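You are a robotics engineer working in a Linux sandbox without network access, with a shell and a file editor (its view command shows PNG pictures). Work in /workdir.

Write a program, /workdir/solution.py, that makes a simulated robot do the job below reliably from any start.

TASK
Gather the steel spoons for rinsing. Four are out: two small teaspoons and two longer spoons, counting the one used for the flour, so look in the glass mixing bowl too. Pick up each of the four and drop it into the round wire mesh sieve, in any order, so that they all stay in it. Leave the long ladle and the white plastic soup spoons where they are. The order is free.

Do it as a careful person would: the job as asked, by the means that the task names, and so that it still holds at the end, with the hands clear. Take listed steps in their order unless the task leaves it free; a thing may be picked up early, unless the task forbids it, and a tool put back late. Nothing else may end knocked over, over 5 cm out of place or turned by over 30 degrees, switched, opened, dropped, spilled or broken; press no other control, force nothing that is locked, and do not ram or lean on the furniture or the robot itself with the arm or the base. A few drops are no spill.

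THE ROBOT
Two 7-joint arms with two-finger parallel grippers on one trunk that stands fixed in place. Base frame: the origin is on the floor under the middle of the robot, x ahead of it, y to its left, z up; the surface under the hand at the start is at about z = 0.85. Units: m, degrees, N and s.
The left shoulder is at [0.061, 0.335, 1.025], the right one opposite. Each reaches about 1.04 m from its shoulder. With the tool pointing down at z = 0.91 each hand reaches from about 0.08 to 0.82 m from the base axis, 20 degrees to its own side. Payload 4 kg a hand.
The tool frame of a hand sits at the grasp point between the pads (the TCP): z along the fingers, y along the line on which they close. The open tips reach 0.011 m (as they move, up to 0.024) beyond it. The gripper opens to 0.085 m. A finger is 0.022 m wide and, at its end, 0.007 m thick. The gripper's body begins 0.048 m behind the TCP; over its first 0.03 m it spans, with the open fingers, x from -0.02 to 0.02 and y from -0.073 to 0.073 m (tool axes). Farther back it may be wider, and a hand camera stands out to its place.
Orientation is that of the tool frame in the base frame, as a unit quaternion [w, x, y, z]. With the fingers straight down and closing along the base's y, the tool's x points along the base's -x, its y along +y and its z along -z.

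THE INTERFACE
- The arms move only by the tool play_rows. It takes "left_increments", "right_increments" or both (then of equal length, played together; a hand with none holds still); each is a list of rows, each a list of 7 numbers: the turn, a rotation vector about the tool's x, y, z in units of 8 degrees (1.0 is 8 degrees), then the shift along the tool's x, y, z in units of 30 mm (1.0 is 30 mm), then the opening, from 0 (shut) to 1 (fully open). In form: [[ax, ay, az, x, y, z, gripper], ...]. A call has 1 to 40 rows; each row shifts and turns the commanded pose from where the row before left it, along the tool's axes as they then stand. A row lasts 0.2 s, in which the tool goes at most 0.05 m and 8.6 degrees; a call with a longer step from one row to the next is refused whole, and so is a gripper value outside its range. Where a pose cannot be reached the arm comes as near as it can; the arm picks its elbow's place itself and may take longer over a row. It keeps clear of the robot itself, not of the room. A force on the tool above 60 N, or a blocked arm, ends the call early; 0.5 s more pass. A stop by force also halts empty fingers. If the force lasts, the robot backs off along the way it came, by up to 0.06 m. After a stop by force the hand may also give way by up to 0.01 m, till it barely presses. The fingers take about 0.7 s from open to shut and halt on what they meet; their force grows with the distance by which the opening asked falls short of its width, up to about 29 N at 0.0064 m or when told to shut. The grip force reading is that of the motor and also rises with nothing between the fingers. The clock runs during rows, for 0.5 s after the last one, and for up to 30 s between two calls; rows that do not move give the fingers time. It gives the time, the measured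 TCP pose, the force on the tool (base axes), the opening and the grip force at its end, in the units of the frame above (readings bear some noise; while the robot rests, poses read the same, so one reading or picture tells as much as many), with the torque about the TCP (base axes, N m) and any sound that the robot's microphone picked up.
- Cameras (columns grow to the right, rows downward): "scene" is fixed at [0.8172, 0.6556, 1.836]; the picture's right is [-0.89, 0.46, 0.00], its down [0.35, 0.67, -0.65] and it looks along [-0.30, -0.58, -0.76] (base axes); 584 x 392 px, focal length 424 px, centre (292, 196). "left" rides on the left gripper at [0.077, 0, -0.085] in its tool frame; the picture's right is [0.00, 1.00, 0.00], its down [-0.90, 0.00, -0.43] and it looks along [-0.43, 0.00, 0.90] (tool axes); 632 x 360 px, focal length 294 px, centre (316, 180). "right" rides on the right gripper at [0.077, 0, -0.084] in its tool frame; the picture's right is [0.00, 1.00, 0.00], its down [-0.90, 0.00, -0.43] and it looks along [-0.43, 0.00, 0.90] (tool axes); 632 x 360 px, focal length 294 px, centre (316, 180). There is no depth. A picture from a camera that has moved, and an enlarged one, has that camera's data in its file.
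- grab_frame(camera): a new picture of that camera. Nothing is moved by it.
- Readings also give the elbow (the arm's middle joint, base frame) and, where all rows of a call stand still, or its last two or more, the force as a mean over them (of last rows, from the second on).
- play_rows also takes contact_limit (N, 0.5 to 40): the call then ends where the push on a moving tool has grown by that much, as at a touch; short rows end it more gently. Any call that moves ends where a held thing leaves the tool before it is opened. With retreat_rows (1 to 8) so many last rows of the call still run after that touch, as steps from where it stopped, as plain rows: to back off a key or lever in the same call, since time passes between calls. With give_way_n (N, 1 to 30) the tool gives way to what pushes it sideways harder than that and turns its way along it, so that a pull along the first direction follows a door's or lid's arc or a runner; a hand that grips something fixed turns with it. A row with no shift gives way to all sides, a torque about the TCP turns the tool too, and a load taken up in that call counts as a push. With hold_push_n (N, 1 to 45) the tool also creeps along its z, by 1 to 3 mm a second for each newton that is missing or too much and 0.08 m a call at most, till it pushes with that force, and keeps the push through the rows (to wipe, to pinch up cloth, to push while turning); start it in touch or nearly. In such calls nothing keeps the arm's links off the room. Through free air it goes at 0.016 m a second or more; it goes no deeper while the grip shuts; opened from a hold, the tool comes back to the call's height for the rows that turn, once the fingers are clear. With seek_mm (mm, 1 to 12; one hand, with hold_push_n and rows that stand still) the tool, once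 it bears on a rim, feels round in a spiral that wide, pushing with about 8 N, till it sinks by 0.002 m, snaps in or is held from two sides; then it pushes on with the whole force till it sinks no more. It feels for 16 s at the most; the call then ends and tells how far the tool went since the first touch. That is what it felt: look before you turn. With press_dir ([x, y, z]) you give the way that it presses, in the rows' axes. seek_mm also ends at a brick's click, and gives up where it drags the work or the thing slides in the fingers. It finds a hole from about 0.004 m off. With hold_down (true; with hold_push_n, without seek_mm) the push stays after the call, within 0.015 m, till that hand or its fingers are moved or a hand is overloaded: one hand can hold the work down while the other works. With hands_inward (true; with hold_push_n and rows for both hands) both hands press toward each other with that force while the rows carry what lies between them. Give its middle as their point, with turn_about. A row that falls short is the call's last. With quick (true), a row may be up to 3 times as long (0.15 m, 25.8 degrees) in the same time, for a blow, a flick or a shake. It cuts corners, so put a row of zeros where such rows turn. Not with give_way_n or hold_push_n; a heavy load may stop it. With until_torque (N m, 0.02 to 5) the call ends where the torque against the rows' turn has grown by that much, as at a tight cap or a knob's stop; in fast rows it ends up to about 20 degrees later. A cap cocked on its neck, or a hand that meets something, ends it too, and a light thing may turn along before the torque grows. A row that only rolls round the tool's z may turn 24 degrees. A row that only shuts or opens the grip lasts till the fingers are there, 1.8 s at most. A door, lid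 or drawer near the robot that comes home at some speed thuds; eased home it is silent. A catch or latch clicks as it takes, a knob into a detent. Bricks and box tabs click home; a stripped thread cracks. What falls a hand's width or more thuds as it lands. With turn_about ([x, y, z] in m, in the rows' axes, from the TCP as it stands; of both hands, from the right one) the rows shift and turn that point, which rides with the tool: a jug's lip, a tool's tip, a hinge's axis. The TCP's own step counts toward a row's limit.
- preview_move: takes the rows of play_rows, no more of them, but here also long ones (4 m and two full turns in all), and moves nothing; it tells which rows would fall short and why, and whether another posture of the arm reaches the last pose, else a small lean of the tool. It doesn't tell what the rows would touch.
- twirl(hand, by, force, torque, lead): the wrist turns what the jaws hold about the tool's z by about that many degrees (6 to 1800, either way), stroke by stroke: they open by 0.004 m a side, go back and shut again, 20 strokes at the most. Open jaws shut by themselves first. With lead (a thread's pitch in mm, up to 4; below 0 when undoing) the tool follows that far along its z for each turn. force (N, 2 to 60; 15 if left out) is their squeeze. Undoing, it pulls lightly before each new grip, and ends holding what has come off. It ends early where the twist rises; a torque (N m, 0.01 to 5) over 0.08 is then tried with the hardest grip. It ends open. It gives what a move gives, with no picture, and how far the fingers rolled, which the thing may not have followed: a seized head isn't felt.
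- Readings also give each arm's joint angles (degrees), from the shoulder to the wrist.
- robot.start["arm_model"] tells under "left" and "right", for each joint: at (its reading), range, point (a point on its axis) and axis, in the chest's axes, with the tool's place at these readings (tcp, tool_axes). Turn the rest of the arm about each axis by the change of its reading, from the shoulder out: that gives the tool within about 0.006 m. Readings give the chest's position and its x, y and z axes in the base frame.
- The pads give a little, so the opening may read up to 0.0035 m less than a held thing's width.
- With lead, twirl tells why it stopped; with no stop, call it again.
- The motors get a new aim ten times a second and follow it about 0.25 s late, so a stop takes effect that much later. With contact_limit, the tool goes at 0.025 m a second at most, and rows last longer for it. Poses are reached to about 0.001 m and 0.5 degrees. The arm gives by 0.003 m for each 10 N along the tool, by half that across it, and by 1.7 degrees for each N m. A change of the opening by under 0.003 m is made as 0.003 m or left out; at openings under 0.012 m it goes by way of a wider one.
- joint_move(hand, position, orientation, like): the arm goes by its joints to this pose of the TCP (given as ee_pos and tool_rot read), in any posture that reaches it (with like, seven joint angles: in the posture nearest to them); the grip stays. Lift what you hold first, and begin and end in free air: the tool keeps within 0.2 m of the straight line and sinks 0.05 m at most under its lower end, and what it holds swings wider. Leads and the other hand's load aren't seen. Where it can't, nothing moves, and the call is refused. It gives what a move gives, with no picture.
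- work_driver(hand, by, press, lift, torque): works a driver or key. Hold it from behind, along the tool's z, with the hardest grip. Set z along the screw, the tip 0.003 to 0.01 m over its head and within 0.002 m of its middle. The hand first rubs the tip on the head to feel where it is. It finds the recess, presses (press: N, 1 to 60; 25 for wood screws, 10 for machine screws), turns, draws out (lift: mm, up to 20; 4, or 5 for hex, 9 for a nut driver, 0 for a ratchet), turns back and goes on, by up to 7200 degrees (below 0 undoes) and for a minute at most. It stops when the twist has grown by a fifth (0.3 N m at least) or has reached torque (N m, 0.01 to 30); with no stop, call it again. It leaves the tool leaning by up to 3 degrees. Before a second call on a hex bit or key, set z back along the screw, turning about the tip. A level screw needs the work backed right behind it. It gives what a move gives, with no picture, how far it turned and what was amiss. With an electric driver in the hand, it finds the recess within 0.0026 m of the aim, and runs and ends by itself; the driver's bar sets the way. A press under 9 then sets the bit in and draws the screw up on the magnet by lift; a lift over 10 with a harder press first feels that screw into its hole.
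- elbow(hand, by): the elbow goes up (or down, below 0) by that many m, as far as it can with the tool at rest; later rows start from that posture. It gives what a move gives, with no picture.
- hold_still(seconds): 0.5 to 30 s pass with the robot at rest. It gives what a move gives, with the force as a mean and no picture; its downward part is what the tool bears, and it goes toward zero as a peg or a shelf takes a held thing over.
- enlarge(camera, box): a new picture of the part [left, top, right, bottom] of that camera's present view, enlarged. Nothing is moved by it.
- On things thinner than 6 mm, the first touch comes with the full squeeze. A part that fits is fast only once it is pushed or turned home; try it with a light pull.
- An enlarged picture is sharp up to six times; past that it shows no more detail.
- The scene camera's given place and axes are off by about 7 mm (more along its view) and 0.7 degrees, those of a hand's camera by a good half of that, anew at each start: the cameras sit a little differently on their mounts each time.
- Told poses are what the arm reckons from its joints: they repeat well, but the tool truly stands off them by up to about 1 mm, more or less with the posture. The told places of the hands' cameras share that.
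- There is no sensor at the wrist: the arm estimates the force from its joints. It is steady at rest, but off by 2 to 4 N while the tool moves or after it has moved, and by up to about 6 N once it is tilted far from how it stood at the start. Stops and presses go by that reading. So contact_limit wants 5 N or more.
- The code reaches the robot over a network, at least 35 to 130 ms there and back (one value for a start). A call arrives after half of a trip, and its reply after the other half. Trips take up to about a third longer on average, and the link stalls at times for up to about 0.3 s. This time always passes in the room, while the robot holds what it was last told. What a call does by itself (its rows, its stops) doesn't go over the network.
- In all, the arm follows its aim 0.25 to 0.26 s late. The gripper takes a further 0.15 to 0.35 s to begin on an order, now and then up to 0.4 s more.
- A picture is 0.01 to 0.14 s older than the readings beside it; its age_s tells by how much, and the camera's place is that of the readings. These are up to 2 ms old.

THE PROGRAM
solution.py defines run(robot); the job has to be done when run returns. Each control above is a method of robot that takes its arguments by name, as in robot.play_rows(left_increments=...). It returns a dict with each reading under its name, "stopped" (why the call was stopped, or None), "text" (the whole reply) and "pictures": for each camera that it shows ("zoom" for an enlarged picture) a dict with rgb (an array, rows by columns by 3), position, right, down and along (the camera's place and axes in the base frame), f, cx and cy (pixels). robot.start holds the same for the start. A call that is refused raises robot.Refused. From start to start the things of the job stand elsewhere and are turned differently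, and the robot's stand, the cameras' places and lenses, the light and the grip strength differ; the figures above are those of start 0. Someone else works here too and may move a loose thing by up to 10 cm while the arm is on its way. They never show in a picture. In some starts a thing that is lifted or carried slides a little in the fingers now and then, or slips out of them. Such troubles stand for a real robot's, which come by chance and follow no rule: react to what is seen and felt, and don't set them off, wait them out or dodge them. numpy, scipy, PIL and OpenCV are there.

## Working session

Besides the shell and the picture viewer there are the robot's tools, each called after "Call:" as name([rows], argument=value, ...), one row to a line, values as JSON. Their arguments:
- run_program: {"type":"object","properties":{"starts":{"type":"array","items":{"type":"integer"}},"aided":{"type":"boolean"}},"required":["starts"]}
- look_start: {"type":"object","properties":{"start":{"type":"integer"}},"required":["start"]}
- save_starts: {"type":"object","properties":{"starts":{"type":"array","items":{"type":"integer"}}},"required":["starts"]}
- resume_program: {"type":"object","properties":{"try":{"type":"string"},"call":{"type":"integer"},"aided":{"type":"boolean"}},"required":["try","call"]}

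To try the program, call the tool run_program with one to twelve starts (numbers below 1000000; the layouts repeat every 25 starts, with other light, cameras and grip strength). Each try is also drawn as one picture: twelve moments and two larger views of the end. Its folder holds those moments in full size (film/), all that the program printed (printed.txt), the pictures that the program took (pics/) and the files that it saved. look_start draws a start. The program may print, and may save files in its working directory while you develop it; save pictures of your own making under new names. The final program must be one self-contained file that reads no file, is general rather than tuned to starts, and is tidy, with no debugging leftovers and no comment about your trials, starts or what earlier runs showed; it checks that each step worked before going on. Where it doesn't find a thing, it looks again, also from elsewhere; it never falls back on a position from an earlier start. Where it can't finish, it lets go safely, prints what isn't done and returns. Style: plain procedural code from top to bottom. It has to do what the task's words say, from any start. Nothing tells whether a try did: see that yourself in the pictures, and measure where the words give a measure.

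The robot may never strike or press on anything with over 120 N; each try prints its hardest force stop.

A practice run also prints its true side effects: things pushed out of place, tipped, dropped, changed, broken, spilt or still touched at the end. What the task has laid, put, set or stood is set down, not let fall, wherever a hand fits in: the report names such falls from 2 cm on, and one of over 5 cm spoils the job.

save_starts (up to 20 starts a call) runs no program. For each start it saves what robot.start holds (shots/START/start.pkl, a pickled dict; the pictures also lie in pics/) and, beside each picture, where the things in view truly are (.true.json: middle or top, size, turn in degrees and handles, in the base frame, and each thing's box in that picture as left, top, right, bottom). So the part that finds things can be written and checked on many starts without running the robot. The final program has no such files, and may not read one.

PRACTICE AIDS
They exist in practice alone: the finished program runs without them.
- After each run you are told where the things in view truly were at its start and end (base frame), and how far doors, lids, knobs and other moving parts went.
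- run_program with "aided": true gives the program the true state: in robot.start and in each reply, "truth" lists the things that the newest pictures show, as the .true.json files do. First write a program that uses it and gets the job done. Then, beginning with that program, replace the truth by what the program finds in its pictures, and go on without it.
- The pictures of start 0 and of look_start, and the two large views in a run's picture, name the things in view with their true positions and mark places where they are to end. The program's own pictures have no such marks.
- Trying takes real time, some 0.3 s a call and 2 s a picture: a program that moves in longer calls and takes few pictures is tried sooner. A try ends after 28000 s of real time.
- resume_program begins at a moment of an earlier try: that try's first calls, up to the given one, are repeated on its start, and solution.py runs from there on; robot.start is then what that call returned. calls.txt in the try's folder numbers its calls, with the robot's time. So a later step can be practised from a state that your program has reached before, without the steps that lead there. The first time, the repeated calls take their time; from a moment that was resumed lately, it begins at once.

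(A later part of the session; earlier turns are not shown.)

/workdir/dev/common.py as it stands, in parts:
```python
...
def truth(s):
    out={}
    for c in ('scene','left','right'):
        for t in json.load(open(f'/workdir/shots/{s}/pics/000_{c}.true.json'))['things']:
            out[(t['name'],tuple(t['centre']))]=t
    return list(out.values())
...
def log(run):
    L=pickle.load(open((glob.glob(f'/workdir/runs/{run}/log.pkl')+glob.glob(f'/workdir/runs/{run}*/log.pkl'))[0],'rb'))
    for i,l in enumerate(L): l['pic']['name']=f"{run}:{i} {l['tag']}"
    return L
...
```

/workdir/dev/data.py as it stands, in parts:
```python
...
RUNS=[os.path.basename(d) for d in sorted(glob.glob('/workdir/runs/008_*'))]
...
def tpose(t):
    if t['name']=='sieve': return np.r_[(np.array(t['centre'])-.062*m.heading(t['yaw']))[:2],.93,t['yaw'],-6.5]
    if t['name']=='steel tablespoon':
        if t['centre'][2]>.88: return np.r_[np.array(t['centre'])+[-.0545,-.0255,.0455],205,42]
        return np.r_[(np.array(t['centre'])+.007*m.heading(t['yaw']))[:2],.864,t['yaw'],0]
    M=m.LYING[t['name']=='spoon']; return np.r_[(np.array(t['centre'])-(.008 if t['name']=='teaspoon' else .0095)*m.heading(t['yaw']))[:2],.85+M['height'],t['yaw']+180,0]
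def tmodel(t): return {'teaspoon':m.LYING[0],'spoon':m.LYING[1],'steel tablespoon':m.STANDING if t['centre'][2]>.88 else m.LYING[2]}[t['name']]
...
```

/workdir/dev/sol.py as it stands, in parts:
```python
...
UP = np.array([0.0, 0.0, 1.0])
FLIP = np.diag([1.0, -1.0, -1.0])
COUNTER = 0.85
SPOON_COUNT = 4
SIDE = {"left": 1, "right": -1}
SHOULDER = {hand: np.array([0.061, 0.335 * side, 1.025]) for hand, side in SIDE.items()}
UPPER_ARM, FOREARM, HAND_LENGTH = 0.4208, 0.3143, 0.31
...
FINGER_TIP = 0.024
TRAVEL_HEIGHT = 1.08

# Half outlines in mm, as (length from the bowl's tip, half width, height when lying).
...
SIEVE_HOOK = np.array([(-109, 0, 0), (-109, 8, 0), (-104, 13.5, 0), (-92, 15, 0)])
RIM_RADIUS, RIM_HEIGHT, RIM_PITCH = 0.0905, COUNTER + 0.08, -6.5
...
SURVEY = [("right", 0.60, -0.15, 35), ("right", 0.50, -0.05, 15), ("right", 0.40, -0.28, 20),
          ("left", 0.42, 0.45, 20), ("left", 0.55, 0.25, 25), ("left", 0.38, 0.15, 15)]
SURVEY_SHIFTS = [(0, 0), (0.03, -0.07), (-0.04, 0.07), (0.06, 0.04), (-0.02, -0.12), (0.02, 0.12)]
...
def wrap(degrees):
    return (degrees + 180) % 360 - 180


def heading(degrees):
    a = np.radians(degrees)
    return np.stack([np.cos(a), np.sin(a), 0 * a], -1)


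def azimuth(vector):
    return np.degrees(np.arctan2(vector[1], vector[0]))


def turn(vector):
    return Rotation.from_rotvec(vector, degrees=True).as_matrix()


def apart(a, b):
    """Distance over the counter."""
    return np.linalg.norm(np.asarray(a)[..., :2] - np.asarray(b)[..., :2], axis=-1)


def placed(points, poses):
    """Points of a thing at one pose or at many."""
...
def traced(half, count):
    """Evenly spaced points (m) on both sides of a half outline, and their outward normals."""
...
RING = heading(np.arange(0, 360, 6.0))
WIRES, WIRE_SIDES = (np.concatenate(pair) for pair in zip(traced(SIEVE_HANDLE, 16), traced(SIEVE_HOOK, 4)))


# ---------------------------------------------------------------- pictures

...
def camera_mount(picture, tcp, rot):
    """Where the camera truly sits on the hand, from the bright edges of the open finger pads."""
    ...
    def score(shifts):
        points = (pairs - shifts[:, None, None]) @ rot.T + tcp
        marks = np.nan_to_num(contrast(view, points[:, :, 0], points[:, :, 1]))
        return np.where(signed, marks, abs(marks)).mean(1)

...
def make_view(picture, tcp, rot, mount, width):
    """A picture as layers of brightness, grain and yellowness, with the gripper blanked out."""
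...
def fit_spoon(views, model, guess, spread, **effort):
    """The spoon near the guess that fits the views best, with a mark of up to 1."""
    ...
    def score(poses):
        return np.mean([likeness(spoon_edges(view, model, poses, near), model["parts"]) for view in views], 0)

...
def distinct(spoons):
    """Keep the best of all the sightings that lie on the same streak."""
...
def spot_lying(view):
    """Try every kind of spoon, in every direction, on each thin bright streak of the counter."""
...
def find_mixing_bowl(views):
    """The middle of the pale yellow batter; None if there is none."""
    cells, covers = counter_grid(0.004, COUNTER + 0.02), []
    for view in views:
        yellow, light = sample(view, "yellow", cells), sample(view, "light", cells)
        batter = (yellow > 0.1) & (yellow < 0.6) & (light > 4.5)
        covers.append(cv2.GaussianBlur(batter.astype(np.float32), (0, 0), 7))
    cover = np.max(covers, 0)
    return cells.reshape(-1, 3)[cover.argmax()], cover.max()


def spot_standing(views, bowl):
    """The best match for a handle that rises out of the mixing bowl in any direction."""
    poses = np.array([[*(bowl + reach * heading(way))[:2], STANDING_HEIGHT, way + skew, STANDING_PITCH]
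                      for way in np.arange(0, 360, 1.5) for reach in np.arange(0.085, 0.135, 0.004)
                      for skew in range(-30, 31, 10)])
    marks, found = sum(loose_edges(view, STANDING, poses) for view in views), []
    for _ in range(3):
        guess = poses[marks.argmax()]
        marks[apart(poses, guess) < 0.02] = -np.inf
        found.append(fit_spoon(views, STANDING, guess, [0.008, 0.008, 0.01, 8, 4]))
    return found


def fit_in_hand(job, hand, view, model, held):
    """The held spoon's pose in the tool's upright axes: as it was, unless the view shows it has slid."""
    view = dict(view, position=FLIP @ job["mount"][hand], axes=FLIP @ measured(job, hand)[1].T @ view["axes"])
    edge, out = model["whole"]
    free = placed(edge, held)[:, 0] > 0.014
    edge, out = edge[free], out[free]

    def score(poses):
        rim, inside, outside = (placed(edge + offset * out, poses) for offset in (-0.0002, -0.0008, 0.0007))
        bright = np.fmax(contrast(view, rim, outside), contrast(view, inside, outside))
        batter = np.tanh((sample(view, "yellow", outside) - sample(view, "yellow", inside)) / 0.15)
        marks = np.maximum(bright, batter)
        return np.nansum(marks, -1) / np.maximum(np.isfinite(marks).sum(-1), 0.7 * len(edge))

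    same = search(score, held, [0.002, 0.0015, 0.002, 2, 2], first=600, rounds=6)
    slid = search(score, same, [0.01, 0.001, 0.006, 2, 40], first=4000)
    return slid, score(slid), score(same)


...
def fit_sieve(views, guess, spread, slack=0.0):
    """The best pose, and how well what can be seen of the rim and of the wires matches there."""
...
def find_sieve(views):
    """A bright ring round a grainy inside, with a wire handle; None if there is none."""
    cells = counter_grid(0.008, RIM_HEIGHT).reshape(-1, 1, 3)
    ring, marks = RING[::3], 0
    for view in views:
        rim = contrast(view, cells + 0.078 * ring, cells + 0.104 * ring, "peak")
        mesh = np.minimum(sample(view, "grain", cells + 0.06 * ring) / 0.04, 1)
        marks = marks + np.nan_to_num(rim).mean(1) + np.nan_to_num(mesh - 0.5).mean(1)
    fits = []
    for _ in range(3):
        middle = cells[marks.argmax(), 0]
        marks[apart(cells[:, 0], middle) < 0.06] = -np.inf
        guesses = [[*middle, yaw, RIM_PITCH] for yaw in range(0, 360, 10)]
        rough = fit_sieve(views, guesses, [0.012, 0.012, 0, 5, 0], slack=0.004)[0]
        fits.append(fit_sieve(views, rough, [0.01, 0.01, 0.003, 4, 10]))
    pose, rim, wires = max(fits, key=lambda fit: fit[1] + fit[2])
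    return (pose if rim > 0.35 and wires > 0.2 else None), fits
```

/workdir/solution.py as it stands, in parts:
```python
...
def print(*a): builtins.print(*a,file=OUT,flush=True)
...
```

```bash
cd /workdir; python - <<'EOF'
s=open('dev/sol.py').read()
s=s.replace("    return slid, score(slid), score(same)\n","    return slid if score(slid) > max(0.35, 1.45 * score(same)) else held\n")
s=s.replace("    return (pose if rim > 0.35 and wires > 0.2 else None), fits\n","    return pose if rim > 0.35 and wires > 0.15 else None\n")
s=s.replace("    for _ in range(3):\n        middle = cells","    for _ in range(4):\n        middle = cells")
s=s.replace("    return cells.reshape(-1, 3)[cover.argmax()], cover.max()\n","    return cells.reshape(-1, 3)[cover.argmax()] if cover.max() > 0.55 else None\n")
s=s.replace("[0.008, 0.008, 0.01, 8, 4]))\n    return found\n","[0.008, 0.008, 0.01, 8, 4]))\n    return max(found, key=lambda spoon: spoon[\"mark\"])\n")
s=s.replace('''TRAVEL_HEIGHT = 1.08
''','''TRAVEL_HEIGHT = COUNTER + 0.23
CARRY_HEIGHT = COUNTER + 0.155

# The nearly shut gripper in tool axes: (z, half x, half y), and two boxes on it as (middle, half size).
HULL = np.array([(-0.13, 0.045, 0.045), (-0.09, 0.035, 0.066), (-0.069, 0.02, 0.068), (-0.05, 0.02, 0.06),
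                 (-0.024, 0.02, 0.04), (-0.012, 0.012, 0.029), (FINGER_TIP, 0.011, 0.022)])
FITTINGS = [((0.08, 0, -0.1), (0.025, 0.022, 0.027)), ((-0.05, 0, -0.103), (0.017, 0.035, 0.025))]
''')
s=s.replace('''traced(SIEVE_HOOK, 4)))
''','''traced(SIEVE_HOOK, 4)))
SIEVE_BODY = np.concatenate([WIRES] + [RING * RIM_RADIUS * np.sqrt(1 - (depth / 0.082) ** 2) - depth * UP
                                       for depth in (0, 0.015, 0.03, 0.045, 0.06)])
''')
s+='''

# ---------------------------------------------------------------- moving

def measured(job, hand):
    w, x, y, z = job["reading"][hand + "_tool_rot"]
    return np.array(job["reading"][hand + "_ee_pos"]), Rotation.from_quat([x, y, z, w]).as_matrix()


def finger_gap(job, hand):
    return job["reading"][hand + "_gripper_width"]


def holding(job, hand):
    return job["opening"][hand] == 0 and finger_gap(job, hand) > 0.001


def tool(yaw, tilt=0, roll=0):
    """Fingers down with the camera toward yaw; a tilt points them toward the camera's side."""
    return turn(yaw * UP) @ turn([0, -tilt, 0]) @ turn([roll, 0, 0]) @ FLIP


def yaw_and_lean(rot):
    axis = np.cross(-UP, rot[:, 2])
    lean = axis / max(np.linalg.norm(axis), 1e-9) * np.degrees(np.arccos(np.clip(-rot[2, 2], -1, 1)))
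    return azimuth((turn(-lean) @ rot)[:, 0]), lean


def wrist(hand, position, rot):
    """The wrist's place as seen from the shoulder."""
    return position - HAND_LENGTH * rot[:, 2] - SHOULDER[hand]


def within_reach(hand, position, rot):
    """Lean the tool just so far that the wrist is neither too near the shoulder nor too far from it."""
    axis = np.cross(rot[:, 2], position - SHOULDER[hand])
    for _ in range(120):
        span = np.linalg.norm(wrist(hand, position, rot))
        if 0.262 <= span <= 0.712:
            break
        rot = turn(axis / np.linalg.norm(axis) * (0.5 if span > 0.5 else -0.5)) @ rot
    return rot


def posture(hand, position, rot):
    """Joint angles near those that reach the pose with the elbow straight up."""
    arm = wrist(hand, position, rot)
    span, way = np.linalg.norm(arm), azimuth(arm)
    shoulder, elbow = np.degrees(np.arccos(np.clip(
        [(UPPER_ARM ** 2 + span ** 2 - FOREARM ** 2) / (2 * UPPER_ARM * span),
         (span ** 2 - UPPER_ARM ** 2 - FOREARM ** 2) / (2 * UPPER_ARM * FOREARM)], -1, 1)))
    lift = np.degrees(np.arccos(arm[2] / span)) - shoulder
    bend = 180 - lift - elbow - np.degrees(np.arcsin(rot[:, 2] @ heading(way)))
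    twist = np.clip(-SIDE[hand] * wrap(yaw_and_lean(rot)[0] - way), -174, 174)
    return [float(angle) for angle in (-SIDE[hand] * way, lift, 0, elbow, 0, bend, twist)]


def rows_to(job, hand, position, rot):
    """A straight way to the pose, turning in the sense that keeps the last joint in its range."""
    start, start_rot = job["aim"][hand]
    (yaw, lean), (end_yaw, end_lean) = yaw_and_lean(start_rot), yaw_and_lean(rot)
    swing = wrap(azimuth(wrist(hand, position, rot)) - azimuth(wrist(hand, start, start_rot)))
    spin = wrap(end_yaw - yaw)
    if abs(spin) > 20 and abs(job["reading"][hand + "_joint angles"][6] - SIDE[hand] * (spin - swing)) > 190:
        spin -= 360 * np.sign(spin)
    count = int(max(1, np.ceil(np.linalg.norm(position - start) / 0.04),
                    np.ceil((abs(spin) + np.linalg.norm(end_lean - lean)) / 8)))
    rows, now = [], start_rot
    for share in np.arange(1, count + 1) / count:
        then = turn(lean + (end_lean - lean) * share) @ tool(yaw + spin * share)
        twist = Rotation.from_matrix(now.T @ then).as_rotvec(degrees=True) / 8
        shift = now.T @ (position - start) / count / 0.03
        rows.append([*twist.tolist(), *shift.tolist(), job["opening"][hand]])
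        now = then
    return rows


def arrived(job, hand, position, rot):
    here, here_rot = measured(job, hand)
    there = (not job["reading"]["stopped"] and np.linalg.norm(here - position) < 0.005
             and Rotation.from_matrix(here_rot.T @ rot).magnitude() < np.radians(2.5))
    job["aim"][hand] = (position, rot) if there else (here, here_rot)
    return there


def move(job, hand, position, rot, **limits):
    """Go straight to a pose, if all of the way is in reach. True if the tool got there."""
    rot = within_reach(hand, position, rot)
    rows = rows_to(job, hand, position, rot)
    for first in range(0, len(rows), 40):
        part = {hand + "_increments": rows[first:first + 40]}
        try:
            if "short" in job["robot"].preview_move(**part)["text"]:
                return False if first == 0 else arrived(job, hand, position, rot)
            job["reading"] = job["robot"].play_rows(**part, **limits)
        except job["robot"].Refused:
            break
        if job["reading"]["stopped"]:
            break
    return arrived(job, hand, position, rot)


def set_fingers(job, hand, opening):
    if opening != job["opening"][hand]:
        job["opening"][hand] = opening
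        job["reading"] = job["robot"].play_rows(**{hand + "_increments": [[0, 0, 0, 0, 0, 0, opening]]})


def rise(job, hand, height=TRAVEL_HEIGHT):
    position, rot = job["aim"][hand]
    return position[2] > height - 0.005 or move(job, hand, np.array([*position[:2], height]), rot)


def travel(job, hand, position, rot):
    """Go up and then by the joints to a pose well above the counter. True if the tool got there."""
    if not (rise(job, hand) or rise(job, hand)):
        return False
    rot = within_reach(hand, position, rot)
    x, y, z, w = Rotation.from_matrix(rot).as_quat().tolist()
    try:
        job["reading"] = job["robot"].joint_move(hand=hand, position=position.tolist(), orientation=[w, x, y, z],
                                                 like=posture(hand, position, rot))
    except job["robot"].Refused:
        return move(job, hand, position, rot)
    return arrived(job, hand, position, rot)


def park(job, hand):
    place = np.array([0.25, 0.75 * SIDE[hand], 1.15])
    if apart(job["aim"][hand][0], place) > 0.02:
        travel(job, hand, place, tool(60 * SIDE[hand]))


def look(job, hand):
    picture = job["robot"].grab_frame(camera=hand)["pictures"][hand]
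    return make_view(picture, *measured(job, hand), job["mount"][hand], finger_gap(job, hand))


def look_from(job, hand, position, rot):
    """Get the other arm out of the way, go to the pose and take a picture."""
    park(job, "left" if hand == "right" else "right")
    travel(job, hand, position, rot)
    if not holding(job, hand):
        set_fingers(job, hand, 1.0)
    return look(job, hand)


def clearance(position, rot, points):
    """How near the gripper at this pose comes to the points."""
    seen = (points - position) @ rot
    x, y, z = seen.T
    gaps = np.max([abs(x) - np.interp(z, HULL[:, 0], HULL[:, 1]), abs(y) - np.interp(z, HULL[:, 0], HULL[:, 2]),
                   z - FINGER_TIP], 0)
    return min(gaps.min(), *((abs(seen - middle) - half).max(1).min() for middle, half in FITTINGS))


def hand_for(place):
    return "left" if place[1] > -0.06 else "right"


# ---------------------------------------------------------------- looking round

def survey(job, shift):
    return [look_from(job, hand, np.array([x + shift[0], y + shift[1], COUNTER + 0.35]), tool(0, tilt))
            for hand, x, y, tilt in SURVEY]


def outside_sieve(job, spoons, least):
    return distinct([s for s in spoons if s["mark"] > least and apart(s["pose"], job["sieve"]) > 0.07])


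def look_over(job, pose, attempt):
    """Look closely at where a spoon was seen; the lying spoon nearest to that place, or None."""
    offset = 0.02 * heading(pose[3]) + 0.04 * heading(pose[3] + 90) * (-1) ** attempt
    view = look_from(job, hand_for(pose), np.array([*(pose[:3] + offset)[:2], TRAVEL_HEIGHT]), tool(pose[3], 10))
    found = [s for s in outside_sieve(job, spot_lying(view), 0.65) if apart(s["pose"], pose) < 0.13]
    return min(found, key=lambda s: apart(s["pose"], pose) - 0.3 * s["mark"], default=None)


def look_in_bowl(job, bowl, attempt):
    """Look at the mixing bowl from two sides; the spoon that stands in it, or None."""
    hand = hand_for(bowl)
    way = azimuth(bowl - SHOULDER[hand])
    views = []
    for side in (1, -1):
        place = bowl - (0.16 + 0.02 * attempt) * heading(way) + 0.08 * side * heading(way + 90)
        views.append(look_from(job, hand, np.array([*place[:2], COUNTER + 0.29]), tool(way, 32)))
    bowl = find_mixing_bowl(views)
    spoon = None if bowl is None else spot_standing(views, bowl)
    return spoon if spoon and spoon["mark"] > 0.5 else None


def follow_sieve(job, view):
    """Correct the sieve's pose from a close view; False if it is no longer about there."""
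    pose, rim, _ = fit_sieve([view], job["sieve"], [0.008, 0.008, 0, 3, 0])
    if rim > 0.45:
        job["sieve"] = pose
    return rim > 0.45


def refind_sieve(job, hand):
    """Look for the sieve from high above where it last stood, and then from beside that."""
    way, views = azimuth(job["sieve"][:3] - SHOULDER[hand]), []
    for shift in ((0.02, 0), (0.04, 0.1), (0.04, -0.1), (0.12, 0)):
        views.append(look_from(job, hand, np.array([*(job["sieve"][:2] + shift), COUNTER + 0.35]), tool(way, 10)))
        pose = find_sieve(views) if len(views) > 1 else None
        if pose is not None:
            job["sieve"] = pose
            return True
    return False


# ---------------------------------------------------------------- picking up

def grip_pose(hand, spoon, shift, tilt, roll):
    """The tool's pose with the finger tips just past the handle, but clear of the counter."""
    model, pose = spoon["model"], spoon["pose"]
    point = placed(np.array([[shift, 0, np.interp(shift, model["spine"][:, 0], model["spine"][:, 2])]]), pose)[0]
    rot = within_reach(hand, point + 0.014 * UP, tool(pose[3] + 180 * model["standing"], tilt, roll))
    lowest = point[2] + 0.01 * rot[2, 2] - 0.011 * abs(rot[2, 0]) - 0.018 * abs(rot[2, 1])
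    short = max(0.0, COUNTER + 0.0015 - lowest) / -rot[2, 2]
    return point - (FINGER_TIP - 0.01 + short) * rot[:, 2], rot


def choose_grip(job, hand, spoon, attempt):
    """Where along the handle to grip and how to lean: as upright as the sieve beside it allows."""
    if spoon["model"]["standing"]:
        return 0.0, 10, 0
    sieve, wanted = placed(SIEVE_BODY, job["sieve"]), (0.0, -0.012, 0.006)[attempt % 3]

    def cost(grip):
        shift, tilt, roll = grip
        tight = max(0.0, 0.008 - clearance(*grip_pose(hand, spoon, *grip), sieve))
        return 1000 * tight + abs(shift - wanted) / 0.02 + abs(tilt + 2) / 20 + abs(roll) / 8

    return min(itertools.product((0.0, -0.012, -0.02, 0.006), range(-25, 26, 5), range(-20, 21, 5)), key=cost)


def refit(spoon, view):
    """Refine a spoon with a nearer view; None if it does not show there any more."""
    model = spoon["model"]
    both = fit_spoon(spoon["views"] + [view], model, spoon["pose"], [0.005, 0.005, 0.008, 3, 5])
    pose, flat = both["pose"], COUNTER + model["height"]
    if abs(pose[2] - flat) < 0.007 and abs(pose[4]) < 7:
        pose = np.array([*pose[:2], flat, pose[3], 0])
    last = fit_spoon([view], model, pose, [0.004, 0.004, 0, 2, 0], first=600)
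    return dict(last, views=both["views"]) if last["mark"] > 0.5 else None


def pick_up(job, hand, spoon, attempt):
    """Close in on the spoon, looking again on the way, and grip it. Gives its pose in the hand, or None."""
    grip = choose_grip(job, hand, spoon, attempt)
    position, rot = grip_pose(hand, spoon, *grip)
    if apart(job["aim"][hand][0], position) > 0.08 or abs(wrap(azimuth(rot[:, 0]) - azimuth(job["aim"][hand][1][:, 0]))) > 40:
        if not travel(job, hand, np.array([*position[:2], max(TRAVEL_HEIGHT, position[2] + 0.15)]), rot):
            return None
    set_fingers(job, hand, 0.45 if spoon["model"]["standing"] else 0.27)
    for distance in (0.1, 0.03):
        if not move(job, hand, position - distance * rot[:, 2], rot):
            return None
        spoon = refit(spoon, look(job, hand))
        if spoon is None:
            return None
        position, rot = grip_pose(hand, spoon, *grip)
    move(job, hand, position, rot, contact_limit=8)
    if np.linalg.norm(measured(job, hand)[0] - position) > 0.004:
        return None
    set_fingers(job, hand, 0.0)
    if not 0.001 < finger_gap(job, hand) < 0.023:
        set_fingers(job, hand, 0.3)
        return None
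    origin, ahead = (placed(np.array([[0, 0, 0], [1, 0, 0]]), spoon["pose"]) - position) @ rot @ FLIP
    ahead = ahead - origin
    return np.array([origin[0], 0, origin[2], 180 * (ahead[0] < 0), np.degrees(np.arctan2(ahead[2], abs(ahead[0])))])


def lift(job, hand, model, held):
    """Lift till all of the spoon is above the things on the counter. Gives its pose in the hand, or None."""
    position, rot = job["aim"][hand]
    if not move(job, hand, position - 0.02 * rot[:, 2] + 0.035 * UP, rot):
        return None
    for _ in range(2):
        held = fit_in_hand(job, hand, look(job, hand), model, held)
        position, rot = job["aim"][hand]
        if model["standing"]:
            rot = tool(yaw_and_lean(rot)[0], 25)
        hanging = (placed(model["spine"], held) @ FLIP @ rot.T)[:, 2].min()
        if position[2] + hanging > CARRY_HEIGHT - 0.01:
            break
        if not move(job, hand, np.array([*position[:2], CARRY_HEIGHT - hanging]), rot):
            return None
    return held if holding(job, hand) else None


# ---------------------------------------------------------------- dropping in

def drop_pose(job, hand, model, held, yaw):
    """The tool's pose with the spoon sloping into the sieve, its tip a little past the middle."""
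    tip = placed(model["spine"][:1], held)[0]
    droop = np.degrees(np.arctan2(held[2] - tip[2], abs(held[0] - tip[0])))
    rot = tool(yaw, np.clip(droop - 35 if model["standing"] else 35 - droop, 0, 40))
    target = job["sieve"][:3] + 0.03 * heading(yaw + held[3] + 180) - 0.038 * UP
    rot = within_reach(hand, target - rot @ FLIP @ tip, rot)
    position = target - rot @ FLIP @ tip
    sieve = placed(SIEVE_BODY, job["sieve"])
    for _ in range(6):
        if clearance(position, rot, sieve) < 0.004:
            position = position + 0.005 * UP
    return position, rot


def choose_drop(job, hand, model, held):
    """A direction that is easy for the arm and away from the handles already in the sieve."""
    way = azimuth(job["sieve"][:3] - SHOULDER[hand])

    def cost(offset):
        position, rot = drop_pose(job, hand, model, held, way + offset)
        room = min([abs(wrap(way + offset + held[3] - handle)) for handle in job["handles"]] + [45])
        cramped = max(0.0, 0.14 - np.linalg.norm(wrist(hand, position, rot)[:2]))
        return abs(offset + 30 * (not job["handles"])) / 60 - room / 20 + 30 * cramped + 5 * abs(rot[2, 1])

    return way + min(range(-90, 91, 15), key=cost)


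def lower_into_sieve(job, hand, model, held):
    """Bring the spoon down into the sieve, checking at each stage where the sieve and the spoon are."""
    yaw = choose_drop(job, hand, model, held)
    for above in (0.115, 0.065, 0.0):
        position, rot = drop_pose(job, hand, model, held, yaw)
        there = move(job, hand, position + above * UP, rot)
        if not there and above > 0.1 and holding(job, hand):
            there = travel(job, hand, position + 0.16 * UP, rot) and move(job, hand, position + above * UP, rot)
        if not there or not holding(job, hand):
            return False
        view = look(job, hand)
        if not follow_sieve(job, view):
            return False
        if above:
            held[:] = fit_in_hand(job, hand, view, model, held)
    job["handles"].append(yaw + held[3])
    return True


def drop_in(job, hand, model, held):
    """Let the spoon go inside the sieve, finding the sieve anew if it has been moved."""
    for _ in range(3):
        if lower_into_sieve(job, hand, model, held):
            set_fingers(job, hand, 0.35)
            return finger_gap(job, hand) > 0.025 and rise(job, hand, TRAVEL_HEIGHT + 0.03)
        if not holding(job, hand) or not rise(job, hand, TRAVEL_HEIGHT + 0.06) or not refind_sieve(job, hand):
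            break
    return False


def put_back(job, hand, position, rot):
    """Set a spoon that cannot be delivered down where it was taken from."""
    if travel(job, hand, position + 0.2 * UP, rot) and move(job, hand, position + 0.06 * UP, rot):
        move(job, hand, position + 0.001 * UP, rot, contact_limit=8)
    set_fingers(job, hand, 0.35)


def fetch(job, spoon, attempt):
    """Take one spoon to the sieve. True if it was let go in there."""
    hand, model = spoon["hand"], spoon["model"]
    held = pick_up(job, hand, spoon, attempt)
    done = False
    if held is not None:
        taken_at = job["aim"][hand]
        held = lift(job, hand, model, held)
        done = held is not None and drop_in(job, hand, model, held)
        if holding(job, hand):
            put_back(job, hand, *taken_at)
    else:
        position, rot = job["aim"][hand]
        move(job, hand, position - 0.04 * rot[:, 2], rot)
    rise(job, hand)
    job["dropped"] += done
    return done


# ---------------------------------------------------------------- the job

def begin(robot):
    job = dict(robot=robot, reading=robot.start, aim={}, opening={}, mount={}, sieve=None, handles=[], dropped=0)
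    for hand in SIDE:
        job["aim"][hand] = measured(job, hand)
        job["opening"][hand] = 1.0
        job["mount"][hand] = camera_mount(robot.start["pictures"][hand], *measured(job, hand))
    return job


def work_on(job, look_closely, place):
    """Fetch the spoon at a place, in up to three attempts. True if a spoon was seen there."""
    for attempt in range(3):
        spoon = look_closely(job, place, attempt)
        if spoon is None:
            return attempt > 0
        if fetch(job, dict(spoon, hand=hand_for(place)), attempt):
            break
    return True


def run(robot):
    job = begin(robot)
    doubt, clear = 0, False
    for shift in SURVEY_SHIFTS:
        views = survey(job, shift)
        job["sieve"] = find_sieve(views)
        if job["sieve"] is None:
            continue
        sightings = outside_sieve(job, [s for view in views for s in spot_lying(view)], 0.55 if doubt else 0.72)[:6]
        sightings.sort(key=lambda s: (s["mark"] < 0.72, s["model"]["name"] != "teaspoon"))
        seen = [work_on(job, look_over, spoon["pose"]) for spoon in sightings]
        bowl = find_mixing_bowl(views)
        if bowl is not None and job["dropped"] < SPOON_COUNT:
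            seen.append(work_on(job, look_in_bowl, bowl))
        clear = not any(seen)
        doubt += clear
        if clear and (job["dropped"] >= SPOON_COUNT or doubt == 3):
            break
    for hand in SIDE:
        rise(job, hand)
    if job["sieve"] is None:
        print("Not done: the sieve was not found.")
    elif job["dropped"] < SPOON_COUNT:
        print(f"Not done: only {job['dropped']} of the {SPOON_COUNT} spoons were dropped into the sieve.")
    elif not clear:
        print("Not done: a steel spoon may still lie outside the sieve.")
    else:
        print("All four spoons were dropped into the sieve, and none is left outside it.")
'''
open('dev/sol.py','w').write(s)
EOF
cat > dev/debug.py <<'EOF'


# ======== debug wrapper (development only)
import pickle as _pk, time as _tm
_OUT=open('trace.txt','w'); _LOG=[]; _TAG=['']
def _p(*a): print(*a,file=_OUT,flush=True)
def _f(x):
    if isinstance(x,dict) and 'model' in x: return f"<{x['model']['name']}{'S' if x['model']['standing'] else ''} {_f(x['pose'])} {x['mark']:.2f}>"
    if isinstance(x,np.ndarray): return '['+' '.join(f'{v:.4f}' if abs(v)<2 and i<3 else f'{v:.1f}' for i,v in enumerate(x.ravel()[:7]))+']'
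    if isinstance(x,(list,tuple)): return '('+', '.join(_f(v) for v in x[:8])+')'
    if isinstance(x,(float,np.floating)): return f'{x:.3f}'
    if isinstance(x,dict): return '{}'
    return str(x)
def _wrap(name,tag=False,show=True):
    fn=globals()[name]
    def w(*a,**k):
        if tag: _TAG.append(name); _p('>',name)
        try: r=fn(*a,**k)
        finally:
            if tag: _TAG.pop()
        if show: _p('  =',name,_f(r))
        return r
    globals()[name]=w
for _n in ('survey','look_over','look_in_bowl','refind_sieve','pick_up','lift','lower_into_sieve','put_back'): _wrap(_n,True,_n!='survey')
for _n in ('camera_mount','find_sieve','find_mixing_bowl','spot_standing','outside_sieve','choose_grip','choose_drop','refit','fit_in_hand','fetch'): _wrap(_n)
def _mv(name):
    fn=globals()[name]
    def w(job,hand,*a,**k):
        r=fn(job,hand,*a,**k); d=job['reading']
        bad=r is not None and not r
        _p('   ',hand[0],name,_f(a[0]),(round(yaw_and_lean(a[1])[0]) if len(a)>1 else ''),'w',d[hand+'_gripper_width'],'t',d['clock'],d.get('heard','') or '',
           f"FAIL at {_f(measured(job,hand)[0])} {d['stopped']} {np.round(d[hand+'_joint angles']).astype(int).tolist()} {d[hand+'_contact_force']}" if bad else '')
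        return r
    globals()[name]=w
for _n in ('move','travel','set_fingers'): _mv(_n)
def look(job,hand):
    r=job['robot'].grab_frame(camera=hand); pic=r['pictures'][hand]; T=r.get('truth',[])
    _LOG.append(dict(tag=_TAG[-1],hand=hand,pic=pic,truth=T,pose=measured(job,hand),width=finger_gap(job,hand),mount=job['mount'][hand]))
    _p('    look',len(_LOG)-1,*([f"{t['name'][:3]}{t['centre']}{t['yaw']:.0f}/{t['tilt']}" for t in T if t['name'] in ('teaspoon','spoon','steel tablespoon','sieve')] if _TAG[-1]!='survey' else []))
    return make_view(pic,*measured(job,hand),job['mount'][hand],finger_gap(job,hand))
_fs=follow_sieve
def follow_sieve(job,view):
    p,rim,_=fit_sieve([view],job['sieve'],[.008,.008,0,3,0]); r=_fs(job,view); _p('  = follow',_f(p),f'{rim:.2f}','' if r else 'FAIL'); return r
_run=run
def run(robot):
    try: _run(robot)
    finally: _pk.dump(_LOG,open('log.pkl','wb'))
EOF
cat > dev/build.sh <<'EOF'
cd /workdir; cat dev/sol.py dev/debug.py > solution.py; python -m py_compile solution.py && echo built
EOF
sh dev/build.sh
cat > dev/t16.py <<'EOF'
from data import *
E=[]
for run in RUNS:
    L=log(run)
    for l in L[:2]: E.append((m.camera_mount(l['pic'],*l['pose'])-l['mount'])*1000)
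print(np.abs(E).max(0),np.std(E,0))
# grips near the sieve
for s in (2,8,13,14,23):
    T=truth(s); job=dict(sieve=tpose([t for t in T if t['name']=='sieve'][0]))
    for t in T:
        if t['name'] in ('teaspoon','spoon'):
            sp=dict(model=tmodel(t),pose=tpose(t)); t0=time.time(); g=m.choose_grip(job,'left',sp,0); p,R=m.grip_pose('left',sp,*g)
            print(s,t['name'],g,p.round(4),round(m.clearance(p,R,m.placed(m.SIEVE_BODY,job['sieve'])),4),round(time.time()-t0,2))
EOF
python dev/t16.py
```

```text
built
[0.27503843 0.21306251 1.12476199] [0.13097527 0.08190238 0.27949758]
2 teaspoon (-0.012, 25, 0) [0.4515 0.17   0.8779] 0.0087 0.11
2 teaspoon (0.0, 0, 0) [0.622  0.11   0.8755] 0.0197 0.13
2 spoon (0.0, 0, 0) [0.4403 0.3641 0.8768] 0.1385 0.1
8 teaspoon (-0.012, 25, 0) [0.3515 0.17   0.8779] 0.0087 0.12
8 teaspoon (0.0, 0, 0) [0.522  0.11   0.8755] 0.0197 0.1
8 spoon (0.0, 0, 0) [0.2216 0.3863 0.8781] 0.1585 0.24
13 teaspoon (0.0, 0, 0) [0.3051 0.161  0.8755] 0.0248 0.12
13 teaspoon (0.0, 0, 0) [0.572  0.11   0.8755] 0.079 0.12
13 spoon (0.0, 0, 0) [0.3812 0.3526 0.8768] 0.149 0.12
14 teaspoon (0.0, 0, 0) [0.2812 0.1668 0.8755] 0.0382 0.11
14 teaspoon (0.0, 0, 0) [0.572  0.06   0.8755] 0.069 0.11
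14 spoon (0.0, 0, 0) [0.3805 0.3148 0.8768] 0.1931 0.12
23 teaspoon (0.0, 0, 0) [0.3631 0.2323 0.8755] 0.0152 0.11
23 teaspoon (0.0, 0, 0) [0.667  0.177  0.8755] 0.08 0.12
23 spoon (0.0, 0, 0) [0.3832 0.4896 0.8768] 0.1829 0.06
```

Call:
run_program(starts=[2,20,24], aided=true)

```text
start 2: the program ran to its end; ended at 236 s after 186 calls; force stops 0; side effects: none; picture: runs/009_start2/film.png
truly, at the start (base frame, m): teaspoon middle [0.44, 0.17, 0.857], turned 0.0 degrees; sieve middle [0.43, -0.05, 0.896], turned -90.0 degrees; teaspoon middle [0.63, 0.11, 0.857], turned 0.0 degrees; spoon middle [0.433, 0.358, 0.859], turned -140.0 degrees; steel tablespoon middle [0.868, -0.217, 0.905], turned -152.0 degrees; ladle middle [0.6, -0.15, 0.894], turned -86.0 degrees; chopped coriander bowl middle [0.705, -0.14, 0.868], turned -90.0 degrees; chopped green chilli bowl middle [0.695, -0.045, 0.868], turned -90.0 degrees; chopped onion bowl middle [0.7, 0.05, 0.868], turned -90.0 degrees; kitchen scale tare button middle [0.582, 0.45, 0.869], slid to -0.0 (shut 0.0, open 0.002); measuring jug middle [0.715, -0.365, 0.922], turned -125.0 degrees; spice box lid middle [0.645, 0.26, 0.857], turned -90.0 degrees
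truly, at the end (base frame, m): teaspoon middle [0.442, 0.006, 0.889], turned 154.0 degrees; sieve middle [0.428, -0.05, 0.896], turned -90.0 degrees; teaspoon middle [0.445, -0.021, 0.898], turned 113.0 degrees; spoon middle [0.457, 0.011, 0.91], turned -163.0 degrees; steel tablespoon middle [0.39, -0.001, 0.906], turned -119.0 degrees; big burner knob middle [0.556, -0.69, 0.906], turned to 0.0 degrees (shut 0.0, open 170.0); chopped onion bowl middle [0.7, 0.05, 0.868], turned -90.0 degrees
truly, parts that move: kitchen scale tare button slides from 0 (shut) to 2 (open) mm: -0 at the start, -0 to -0 on the way, -0 at the end; big burner knob turns from 0 (shut) to 170 (open) degrees: 0 at the start, 0 to 0 on the way, 0 at the end
All four spoons were dropped into the sieve, and none is left outside it.

start 20: the program ran to its end; ended at 244 s after 194 calls; force stops 0; side effects: none; picture: runs/009_start20/film.png
truly, at the start (base frame, m): teaspoon middle [0.373, 0.178, 0.857], turned 8.0 degrees; sieve middle [0.379, -0.167, 0.896], turned -90.0 degrees; teaspoon middle [0.58, 0.11, 0.857], turned 0.0 degrees; spoon middle [0.356, 0.427, 0.859], turned -61.0 degrees; steel tablespoon middle [0.818, -0.217, 0.905], turned -152.0 degrees; ladle middle [0.55, -0.15, 0.894], turned -86.0 degrees; spice box lid middle [0.595, 0.26, 0.857], turned -90.0 degrees; chopped coriander bowl middle [0.655, -0.14, 0.868], turned -90.0 degrees; chopped green chilli bowl middle [0.645, -0.045, 0.868], turned -90.0 degrees; kitchen scale tare button middle [0.532, 0.45, 0.869], slid to -0.0 (shut 0.0, open 0.002); measuring jug middle [0.665, -0.365, 0.922], turned -125.0 degrees; chopped onion bowl middle [0.65, 0.05, 0.868], turned -90.0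 degrees; kitchen scale middle [0.615, 0.51, 0.859], turned -87.0 degrees; cumin seed cup middle [0.753, 0.274, 0.868], turned -90.0 degrees
truly, at the end (base frame, m): teaspoon middle [0.418, -0.166, 0.898], turned 140.0 degrees; sieve middle [0.382, -0.179, 0.889], turned -90.0 degrees; teaspoon middle [0.387, -0.188, 0.897], turned 82.0 degrees; spoon middle [0.43, -0.154, 0.908], turned 167.0 degrees; steel tablespoon middle [0.348, -0.148, 0.904], turned -131.0 degrees; big burner knob middle [0.506, -0.69, 0.906], turned to 0.0 degrees (shut 0.0, open 170.0); chopped onion bowl middle [0.651, 0.044, 0.868], turned -90.0 degrees; chopped green chilli bowl middle [0.645, -0.045, 0.868], turned -90.0 degrees; spice box lid middle [0.595, 0.26, 0.857], turned -90.0 degrees; small burner knob middle [0.506, -1.02, 0.906], turned to 0.0 degrees (shut 0.0, open 170.0)
truly, parts that move: kitchen scale tare button slides from 0 (shut) to 2 (open) mm: -0 at the start, -0 to -0 on the way, -0 at the end; big burner knob turns from 0 (shut) to 170 (open) degrees: 0 at the start, 0 to 0 on the way, 0 at the end; small burner knob turns from 0 (shut) to 170 (open) degrees: 0 at the start, 0 to 0 on the way, 0 at the end
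All four spoons were dropped into the sieve, and none is left outside it.

start 24: the program ran to its end; ended at 225 s after 174 calls; force stops 0; side effects: spilled 3 ml or g; something was spilt; picture: runs/009_start24/film.png
truly, at the start (base frame, m): teaspoon middle [0.411, 0.192, 0.857], turned -75.0 degrees; sieve middle [0.373, -0.085, 0.896], turned 106.0 degrees; teaspoon middle [0.63, 0.06, 0.857], turned 0.0 degrees; spoon middle [0.35, 0.443, 0.859], turned 34.0 degrees; steel tablespoon middle [0.868, -0.267, 0.905], turned -152.0 degrees; ladle middle [0.6, -0.2, 0.894], turned -86.0 degrees
truly, at the end (base frame, m): teaspoon middle [0.425, -0.159, 0.897], turned 113.0 degrees; sieve middle [0.378, -0.086, 0.896], turned 104.0 degrees; teaspoon middle [0.413, -0.17, 0.897], turned 87.0 degrees; spoon middle [0.432, -0.161, 0.91], turned 150.0 degrees; steel tablespoon middle [0.35, -0.152, 0.91], turned -133.0 degrees; big burner knob middle [0.556, -0.74, 0.906], turned to 0.0 degrees (shut 0.0, open 170.0); spice box lid middle [0.645, 0.21, 0.857], turned -90.0 degrees
truly, parts that move: big burner knob turns from 0 (shut) to 170 (open) degrees: 0 at the start, 0 to 0 on the way, 0 at the end; kitchen scale tare button slides from 0 (shut) to 2 (open) mm: -0 at the start, -0 to -0 on the way, -0 at the end; top brown cabinet drawer slides from 0 (shut) to 575 (open) mm: 0 at the start, 0 to 0 on the way, 0 at the end
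All four spoons were dropped into the sieve, and none is left outside it.
```

```bash
cd /workdir; sed -n '/look_in_bowl/,$p' runs/009_start24/trace.txt | cut -c1-220 | grep -v "set_fingers 1.000" | head -90
```

```text
> look_in_bowl
    l travel [0.2500 0.7500 1.1500] 60 w 0.0291 t 158.6  
    r travel [0.7504 -0.1571 1.1400] 8 w 0.0851 t 163.1  
    look 30 tea[0.411, -0.153, 0.89]122/35 sie[0.375, -0.084, 0.896]106/3 tea[0.394, -0.166, 0.892]99/36 spo[0.433, -0.132, 0.91]164/34 ste[0.868, -0.267, 0.905]-152/20
    r travel [0.7727 -0.3155 1.1400] 8 w 0.0851 t 164.9  
    look 31 tea[0.411, -0.153, 0.89]122/35 sie[0.375, -0.084, 0.896]106/3 tea[0.394, -0.166, 0.892]99/36 spo[0.433, -0.132, 0.91]164/34 ste[0.868, -0.267, 0.905]-152/20
  = find_mixing_bowl [0.9040 -0.2100 0.8700]
  = spot_standing <flour spoonS [0.8121 -0.2925 0.9535 205.9 43.0] 0.97>
  = look_in_bowl <flour spoonS [0.8121 -0.2925 0.9535 205.9 43.0] 0.97>
> pick_up
  = choose_grip (0.000, 10, 0)
    r set_fingers 0.450  w 0.0381 t 167.1  
    r move [0.7817 -0.3016 1.0630] 26 w 0.0381 t 168.7  
    look 32 tea[0.411, -0.153, 0.89]122/35 sie[0.375, -0.084, 0.896]106/3 tea[0.394, -0.166, 0.892]99/36 spo[0.433, -0.132, 0.91]164/34 ste[0.868, -0.267, 0.905]-152/20
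  = refit <flour spoonS [0.8121 -0.2932 0.9527 203.4 44.3] 0.98>
    r move [0.8003 -0.2964 0.9950] 23 w 0.0381 t 169.8  
    look 33 tea[0.411, -0.153, 0.89]122/35 sie[0.375, -0.084, 0.896]106/3 tea[0.394, -0.166, 0.892]99/36 spo[0.433, -0.132, 0.91]164/34 ste[0.868, -0.267, 0.905]-152/20
  = refit <flour spoonS [0.8123 -0.2929 0.9518 206.2 45.2] 0.98>
    r move [0.8086 -0.2941 0.9653] 26 w 0.0381 t 172.0  
    r set_fingers 0.000  w 0.0168 t 173.1  
  = pick_up [0.0000 0.0000 -0.0140 180.0 61.1]
> lift
    r move [0.8032 -0.2957 1.0195] 26 w 0.0168 t 174.1  
    look 34 tea[0.411, -0.153, 0.89]122/35 sie[0.375, -0.084, 0.896]106/3 tea[0.394, -0.166, 0.892]99/36 spo[0.433, -0.132, 0.91]164/34 ste[0.865, -0.269, 0.961]-153/19
  = fit_in_hand [0.0000 0.0000 -0.0140 180.0 61.1]
    r move [0.8032 -0.2957 1.1087] 26 w 0.0 t 176.0  FAIL at [0.8030 -0.2958 1.1078] stopped in row 3 (right hand): the held thing left the tool; the commanded pose is now the measured one [-4, 47, -9, 30, -4, 78, 25] [1
  = lift None
  = fetch False
> look_in_bowl
    r travel [0.7306 -0.1599 1.1400] 8 w 0.0 t 178.6  
    look 35 tea[0.411, -0.153, 0.89]122/35 sie[0.375, -0.084, 0.896]106/3 tea[0.394, -0.166, 0.892]99/36 spo[0.433, -0.132, 0.91]164/34 ste[0.873, -0.269, 0.905]-141/18
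    r travel [0.7529 -0.3183 1.1400] 8 w 0.0851 t 181.8  
    look 36 tea[0.411, -0.153, 0.89]122/35 sie[0.375, -0.084, 0.896]106/3 tea[0.394, -0.166, 0.892]99/36 spo[0.433, -0.132, 0.91]164/34 ste[0.873, -0.269, 0.905]-141/18
  = find_mixing_bowl [0.9080 -0.2180 0.8700]
  = spot_standing <flour spoonS [0.8232 -0.3071 0.9493 214.2 44.5] 0.97>
  = look_in_bowl <flour spoonS [0.8232 -0.3071 0.9493 214.2 44.5] 0.97>
> pick_up
  = choose_grip (0.000, 10, 0)
    r set_fingers 0.450  w 0.0384 t 184.0  
    r move [0.7894 -0.3183 1.0576] 34 w 0.0384 t 185.6  
    look 37 tea[0.411, -0.153, 0.89]122/35 sie[0.375, -0.084, 0.896]106/3 tea[0.394, -0.166, 0.892]99/36 spo[0.433, -0.132, 0.91]164/34 ste[0.873, -0.269, 0.905]-141/18
  = refit <flour spoonS [0.8228 -0.3063 0.9502 215.5 44.0] 0.98>
    r move [0.8099 -0.3107 0.9920] 35 w 0.0384 t 186.8  
    look 38 tea[0.411, -0.153, 0.89]122/35 sie[0.375, -0.084, 0.896]106/3 tea[0.394, -0.166, 0.892]99/36 spo[0.433, -0.132, 0.91]164/34 ste[0.873, -0.269, 0.905]-141/18
  = refit <flour spoonS [0.8232 -0.3065 0.9503 218.1 44.5] 0.99>
    r move [0.8191 -0.3081 0.9636] 38 w 0.0384 t 188.9  
    r set_fingers 0.000  w 0.0171 t 190.3  
  = pick_up [0.0000 0.0000 -0.0140 180.0 61.6]
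> lift
    r move [0.8133 -0.3102 1.0176] 38 w 0.0171 t 191.3  
    look 39 tea[0.411, -0.153, 0.89]122/35 sie[0.375, -0.084, 0.896]106/3 tea[0.394, -0.166, 0.892]99/36 spo[0.433, -0.132, 0.91]164/34 ste[0.871, -0.274, 0.96]-144/17
  = fit_in_hand [0.0000 0.0000 -0.0140 180.0 61.6]
    r move [0.8133 -0.3102 1.1098] 38 w 0.0171 t 193.4  
    look 40 tea[0.411, -0.153, 0.89]122/35 sie[0.375, -0.084, 0.896]106/3 tea[0.394, -0.166, 0.892]99/36 spo[0.433, -0.132, 0.91]164/34 ste[0.877, -0.266, 1.067]-144/6
  = fit_in_hand [0.0000 0.0000 -0.0140 180.0 61.6]
  = lift [0.0000 0.0000 -0.0140 180.0 61.6]
> lower_into_sieve
  = choose_drop 30.044
    r move [0.2951 -0.1996 1.1143] 30 w 0.0171 t 197.5  
    look 41 tea[0.411, -0.153, 0.89]122/35 sie[0.375, -0.084, 0.896]106/3 tea[0.394, -0.166, 0.892]99/36 spo[0.433, -0.132, 0.91]164/34 ste[0.357, -0.162, 1.063]-149/11
  = follow [0.3920 -0.1434 0.9291 105.9 -6.4] 0.82 
  = fit_in_hand [-0.0100 0.0003 -0.0091 180.9 48.9]
    r move [0.3079 -0.1939 1.0623] 30 w 0.0171 t 199.4  
    look 42 tea[0.411, -0.153, 0.89]122/35 sie[0.375, -0.084, 0.896]106/3 tea[0.394, -0.166, 0.892]99/36 spo[0.433, -0.132, 0.91]164/34 ste[0.359, -0.163, 0.996]-149/23
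  = follow [0.3915 -0.1438 0.9291 106.1 -6.4] 0.92 
  = fit_in_hand [-0.0100 0.0003 -0.0091 180.9 48.9]
    r move [0.3074 -0.1943 0.9973] 30 w 0.0171 t 201.0  
    look 43 tea[0.428, -0.159, 0.896]115/49 sie[0.38, -0.086, 0.898]104/6 tea[0.417, -0.17, 0.895]91/50 spo[0.435, -0.166, 0.909]146/37 ste[0.364, -0.161, 0.94]-149/16
  = follow [0.3969 -0.1459 0.9291 105.6 -6.4] 0.77 
  = lower_into_sieve True
    r set_fingers 0.350  w 0.03 t 202.4  
    r move [0.3074 -0.1943 1.1100] 30 w 0.03 t 203.6  
  = fetch True
> survey
    r travel [0.6300 -0.2200 1.2000] 0 w 0.0297 t 206.0  
    look 44
    r travel [0.5300 -0.1200 1.2000] 0 w 0.0851 t 209.9  
    look 45
    r travel [0.4300 -0.3500 1.2000] 0 w 0.0851 t 212.3  
    look 46
    r travel [0.2500 -0.7500 1.1500] -60 w 0.0851 t 215.9  
    l travel [0.4500 0.3800 1.2000] 0 w 0.0291 t 219.2  
    look 47
    l travel [0.5800 0.1800 1.2000] 0 w 0.0848 t 223.4  
    look 48
    l travel [0.4100 0.0800 1.2000] 0 w 0.0848 t 225.3  
    look 49
  = find_sieve [0.3929 -0.1453 0.9284 104.8 -6.9]
  = outside_sieve ()
  = find_mixing_bowl [0.9160 -0.2260 0.8700]
```

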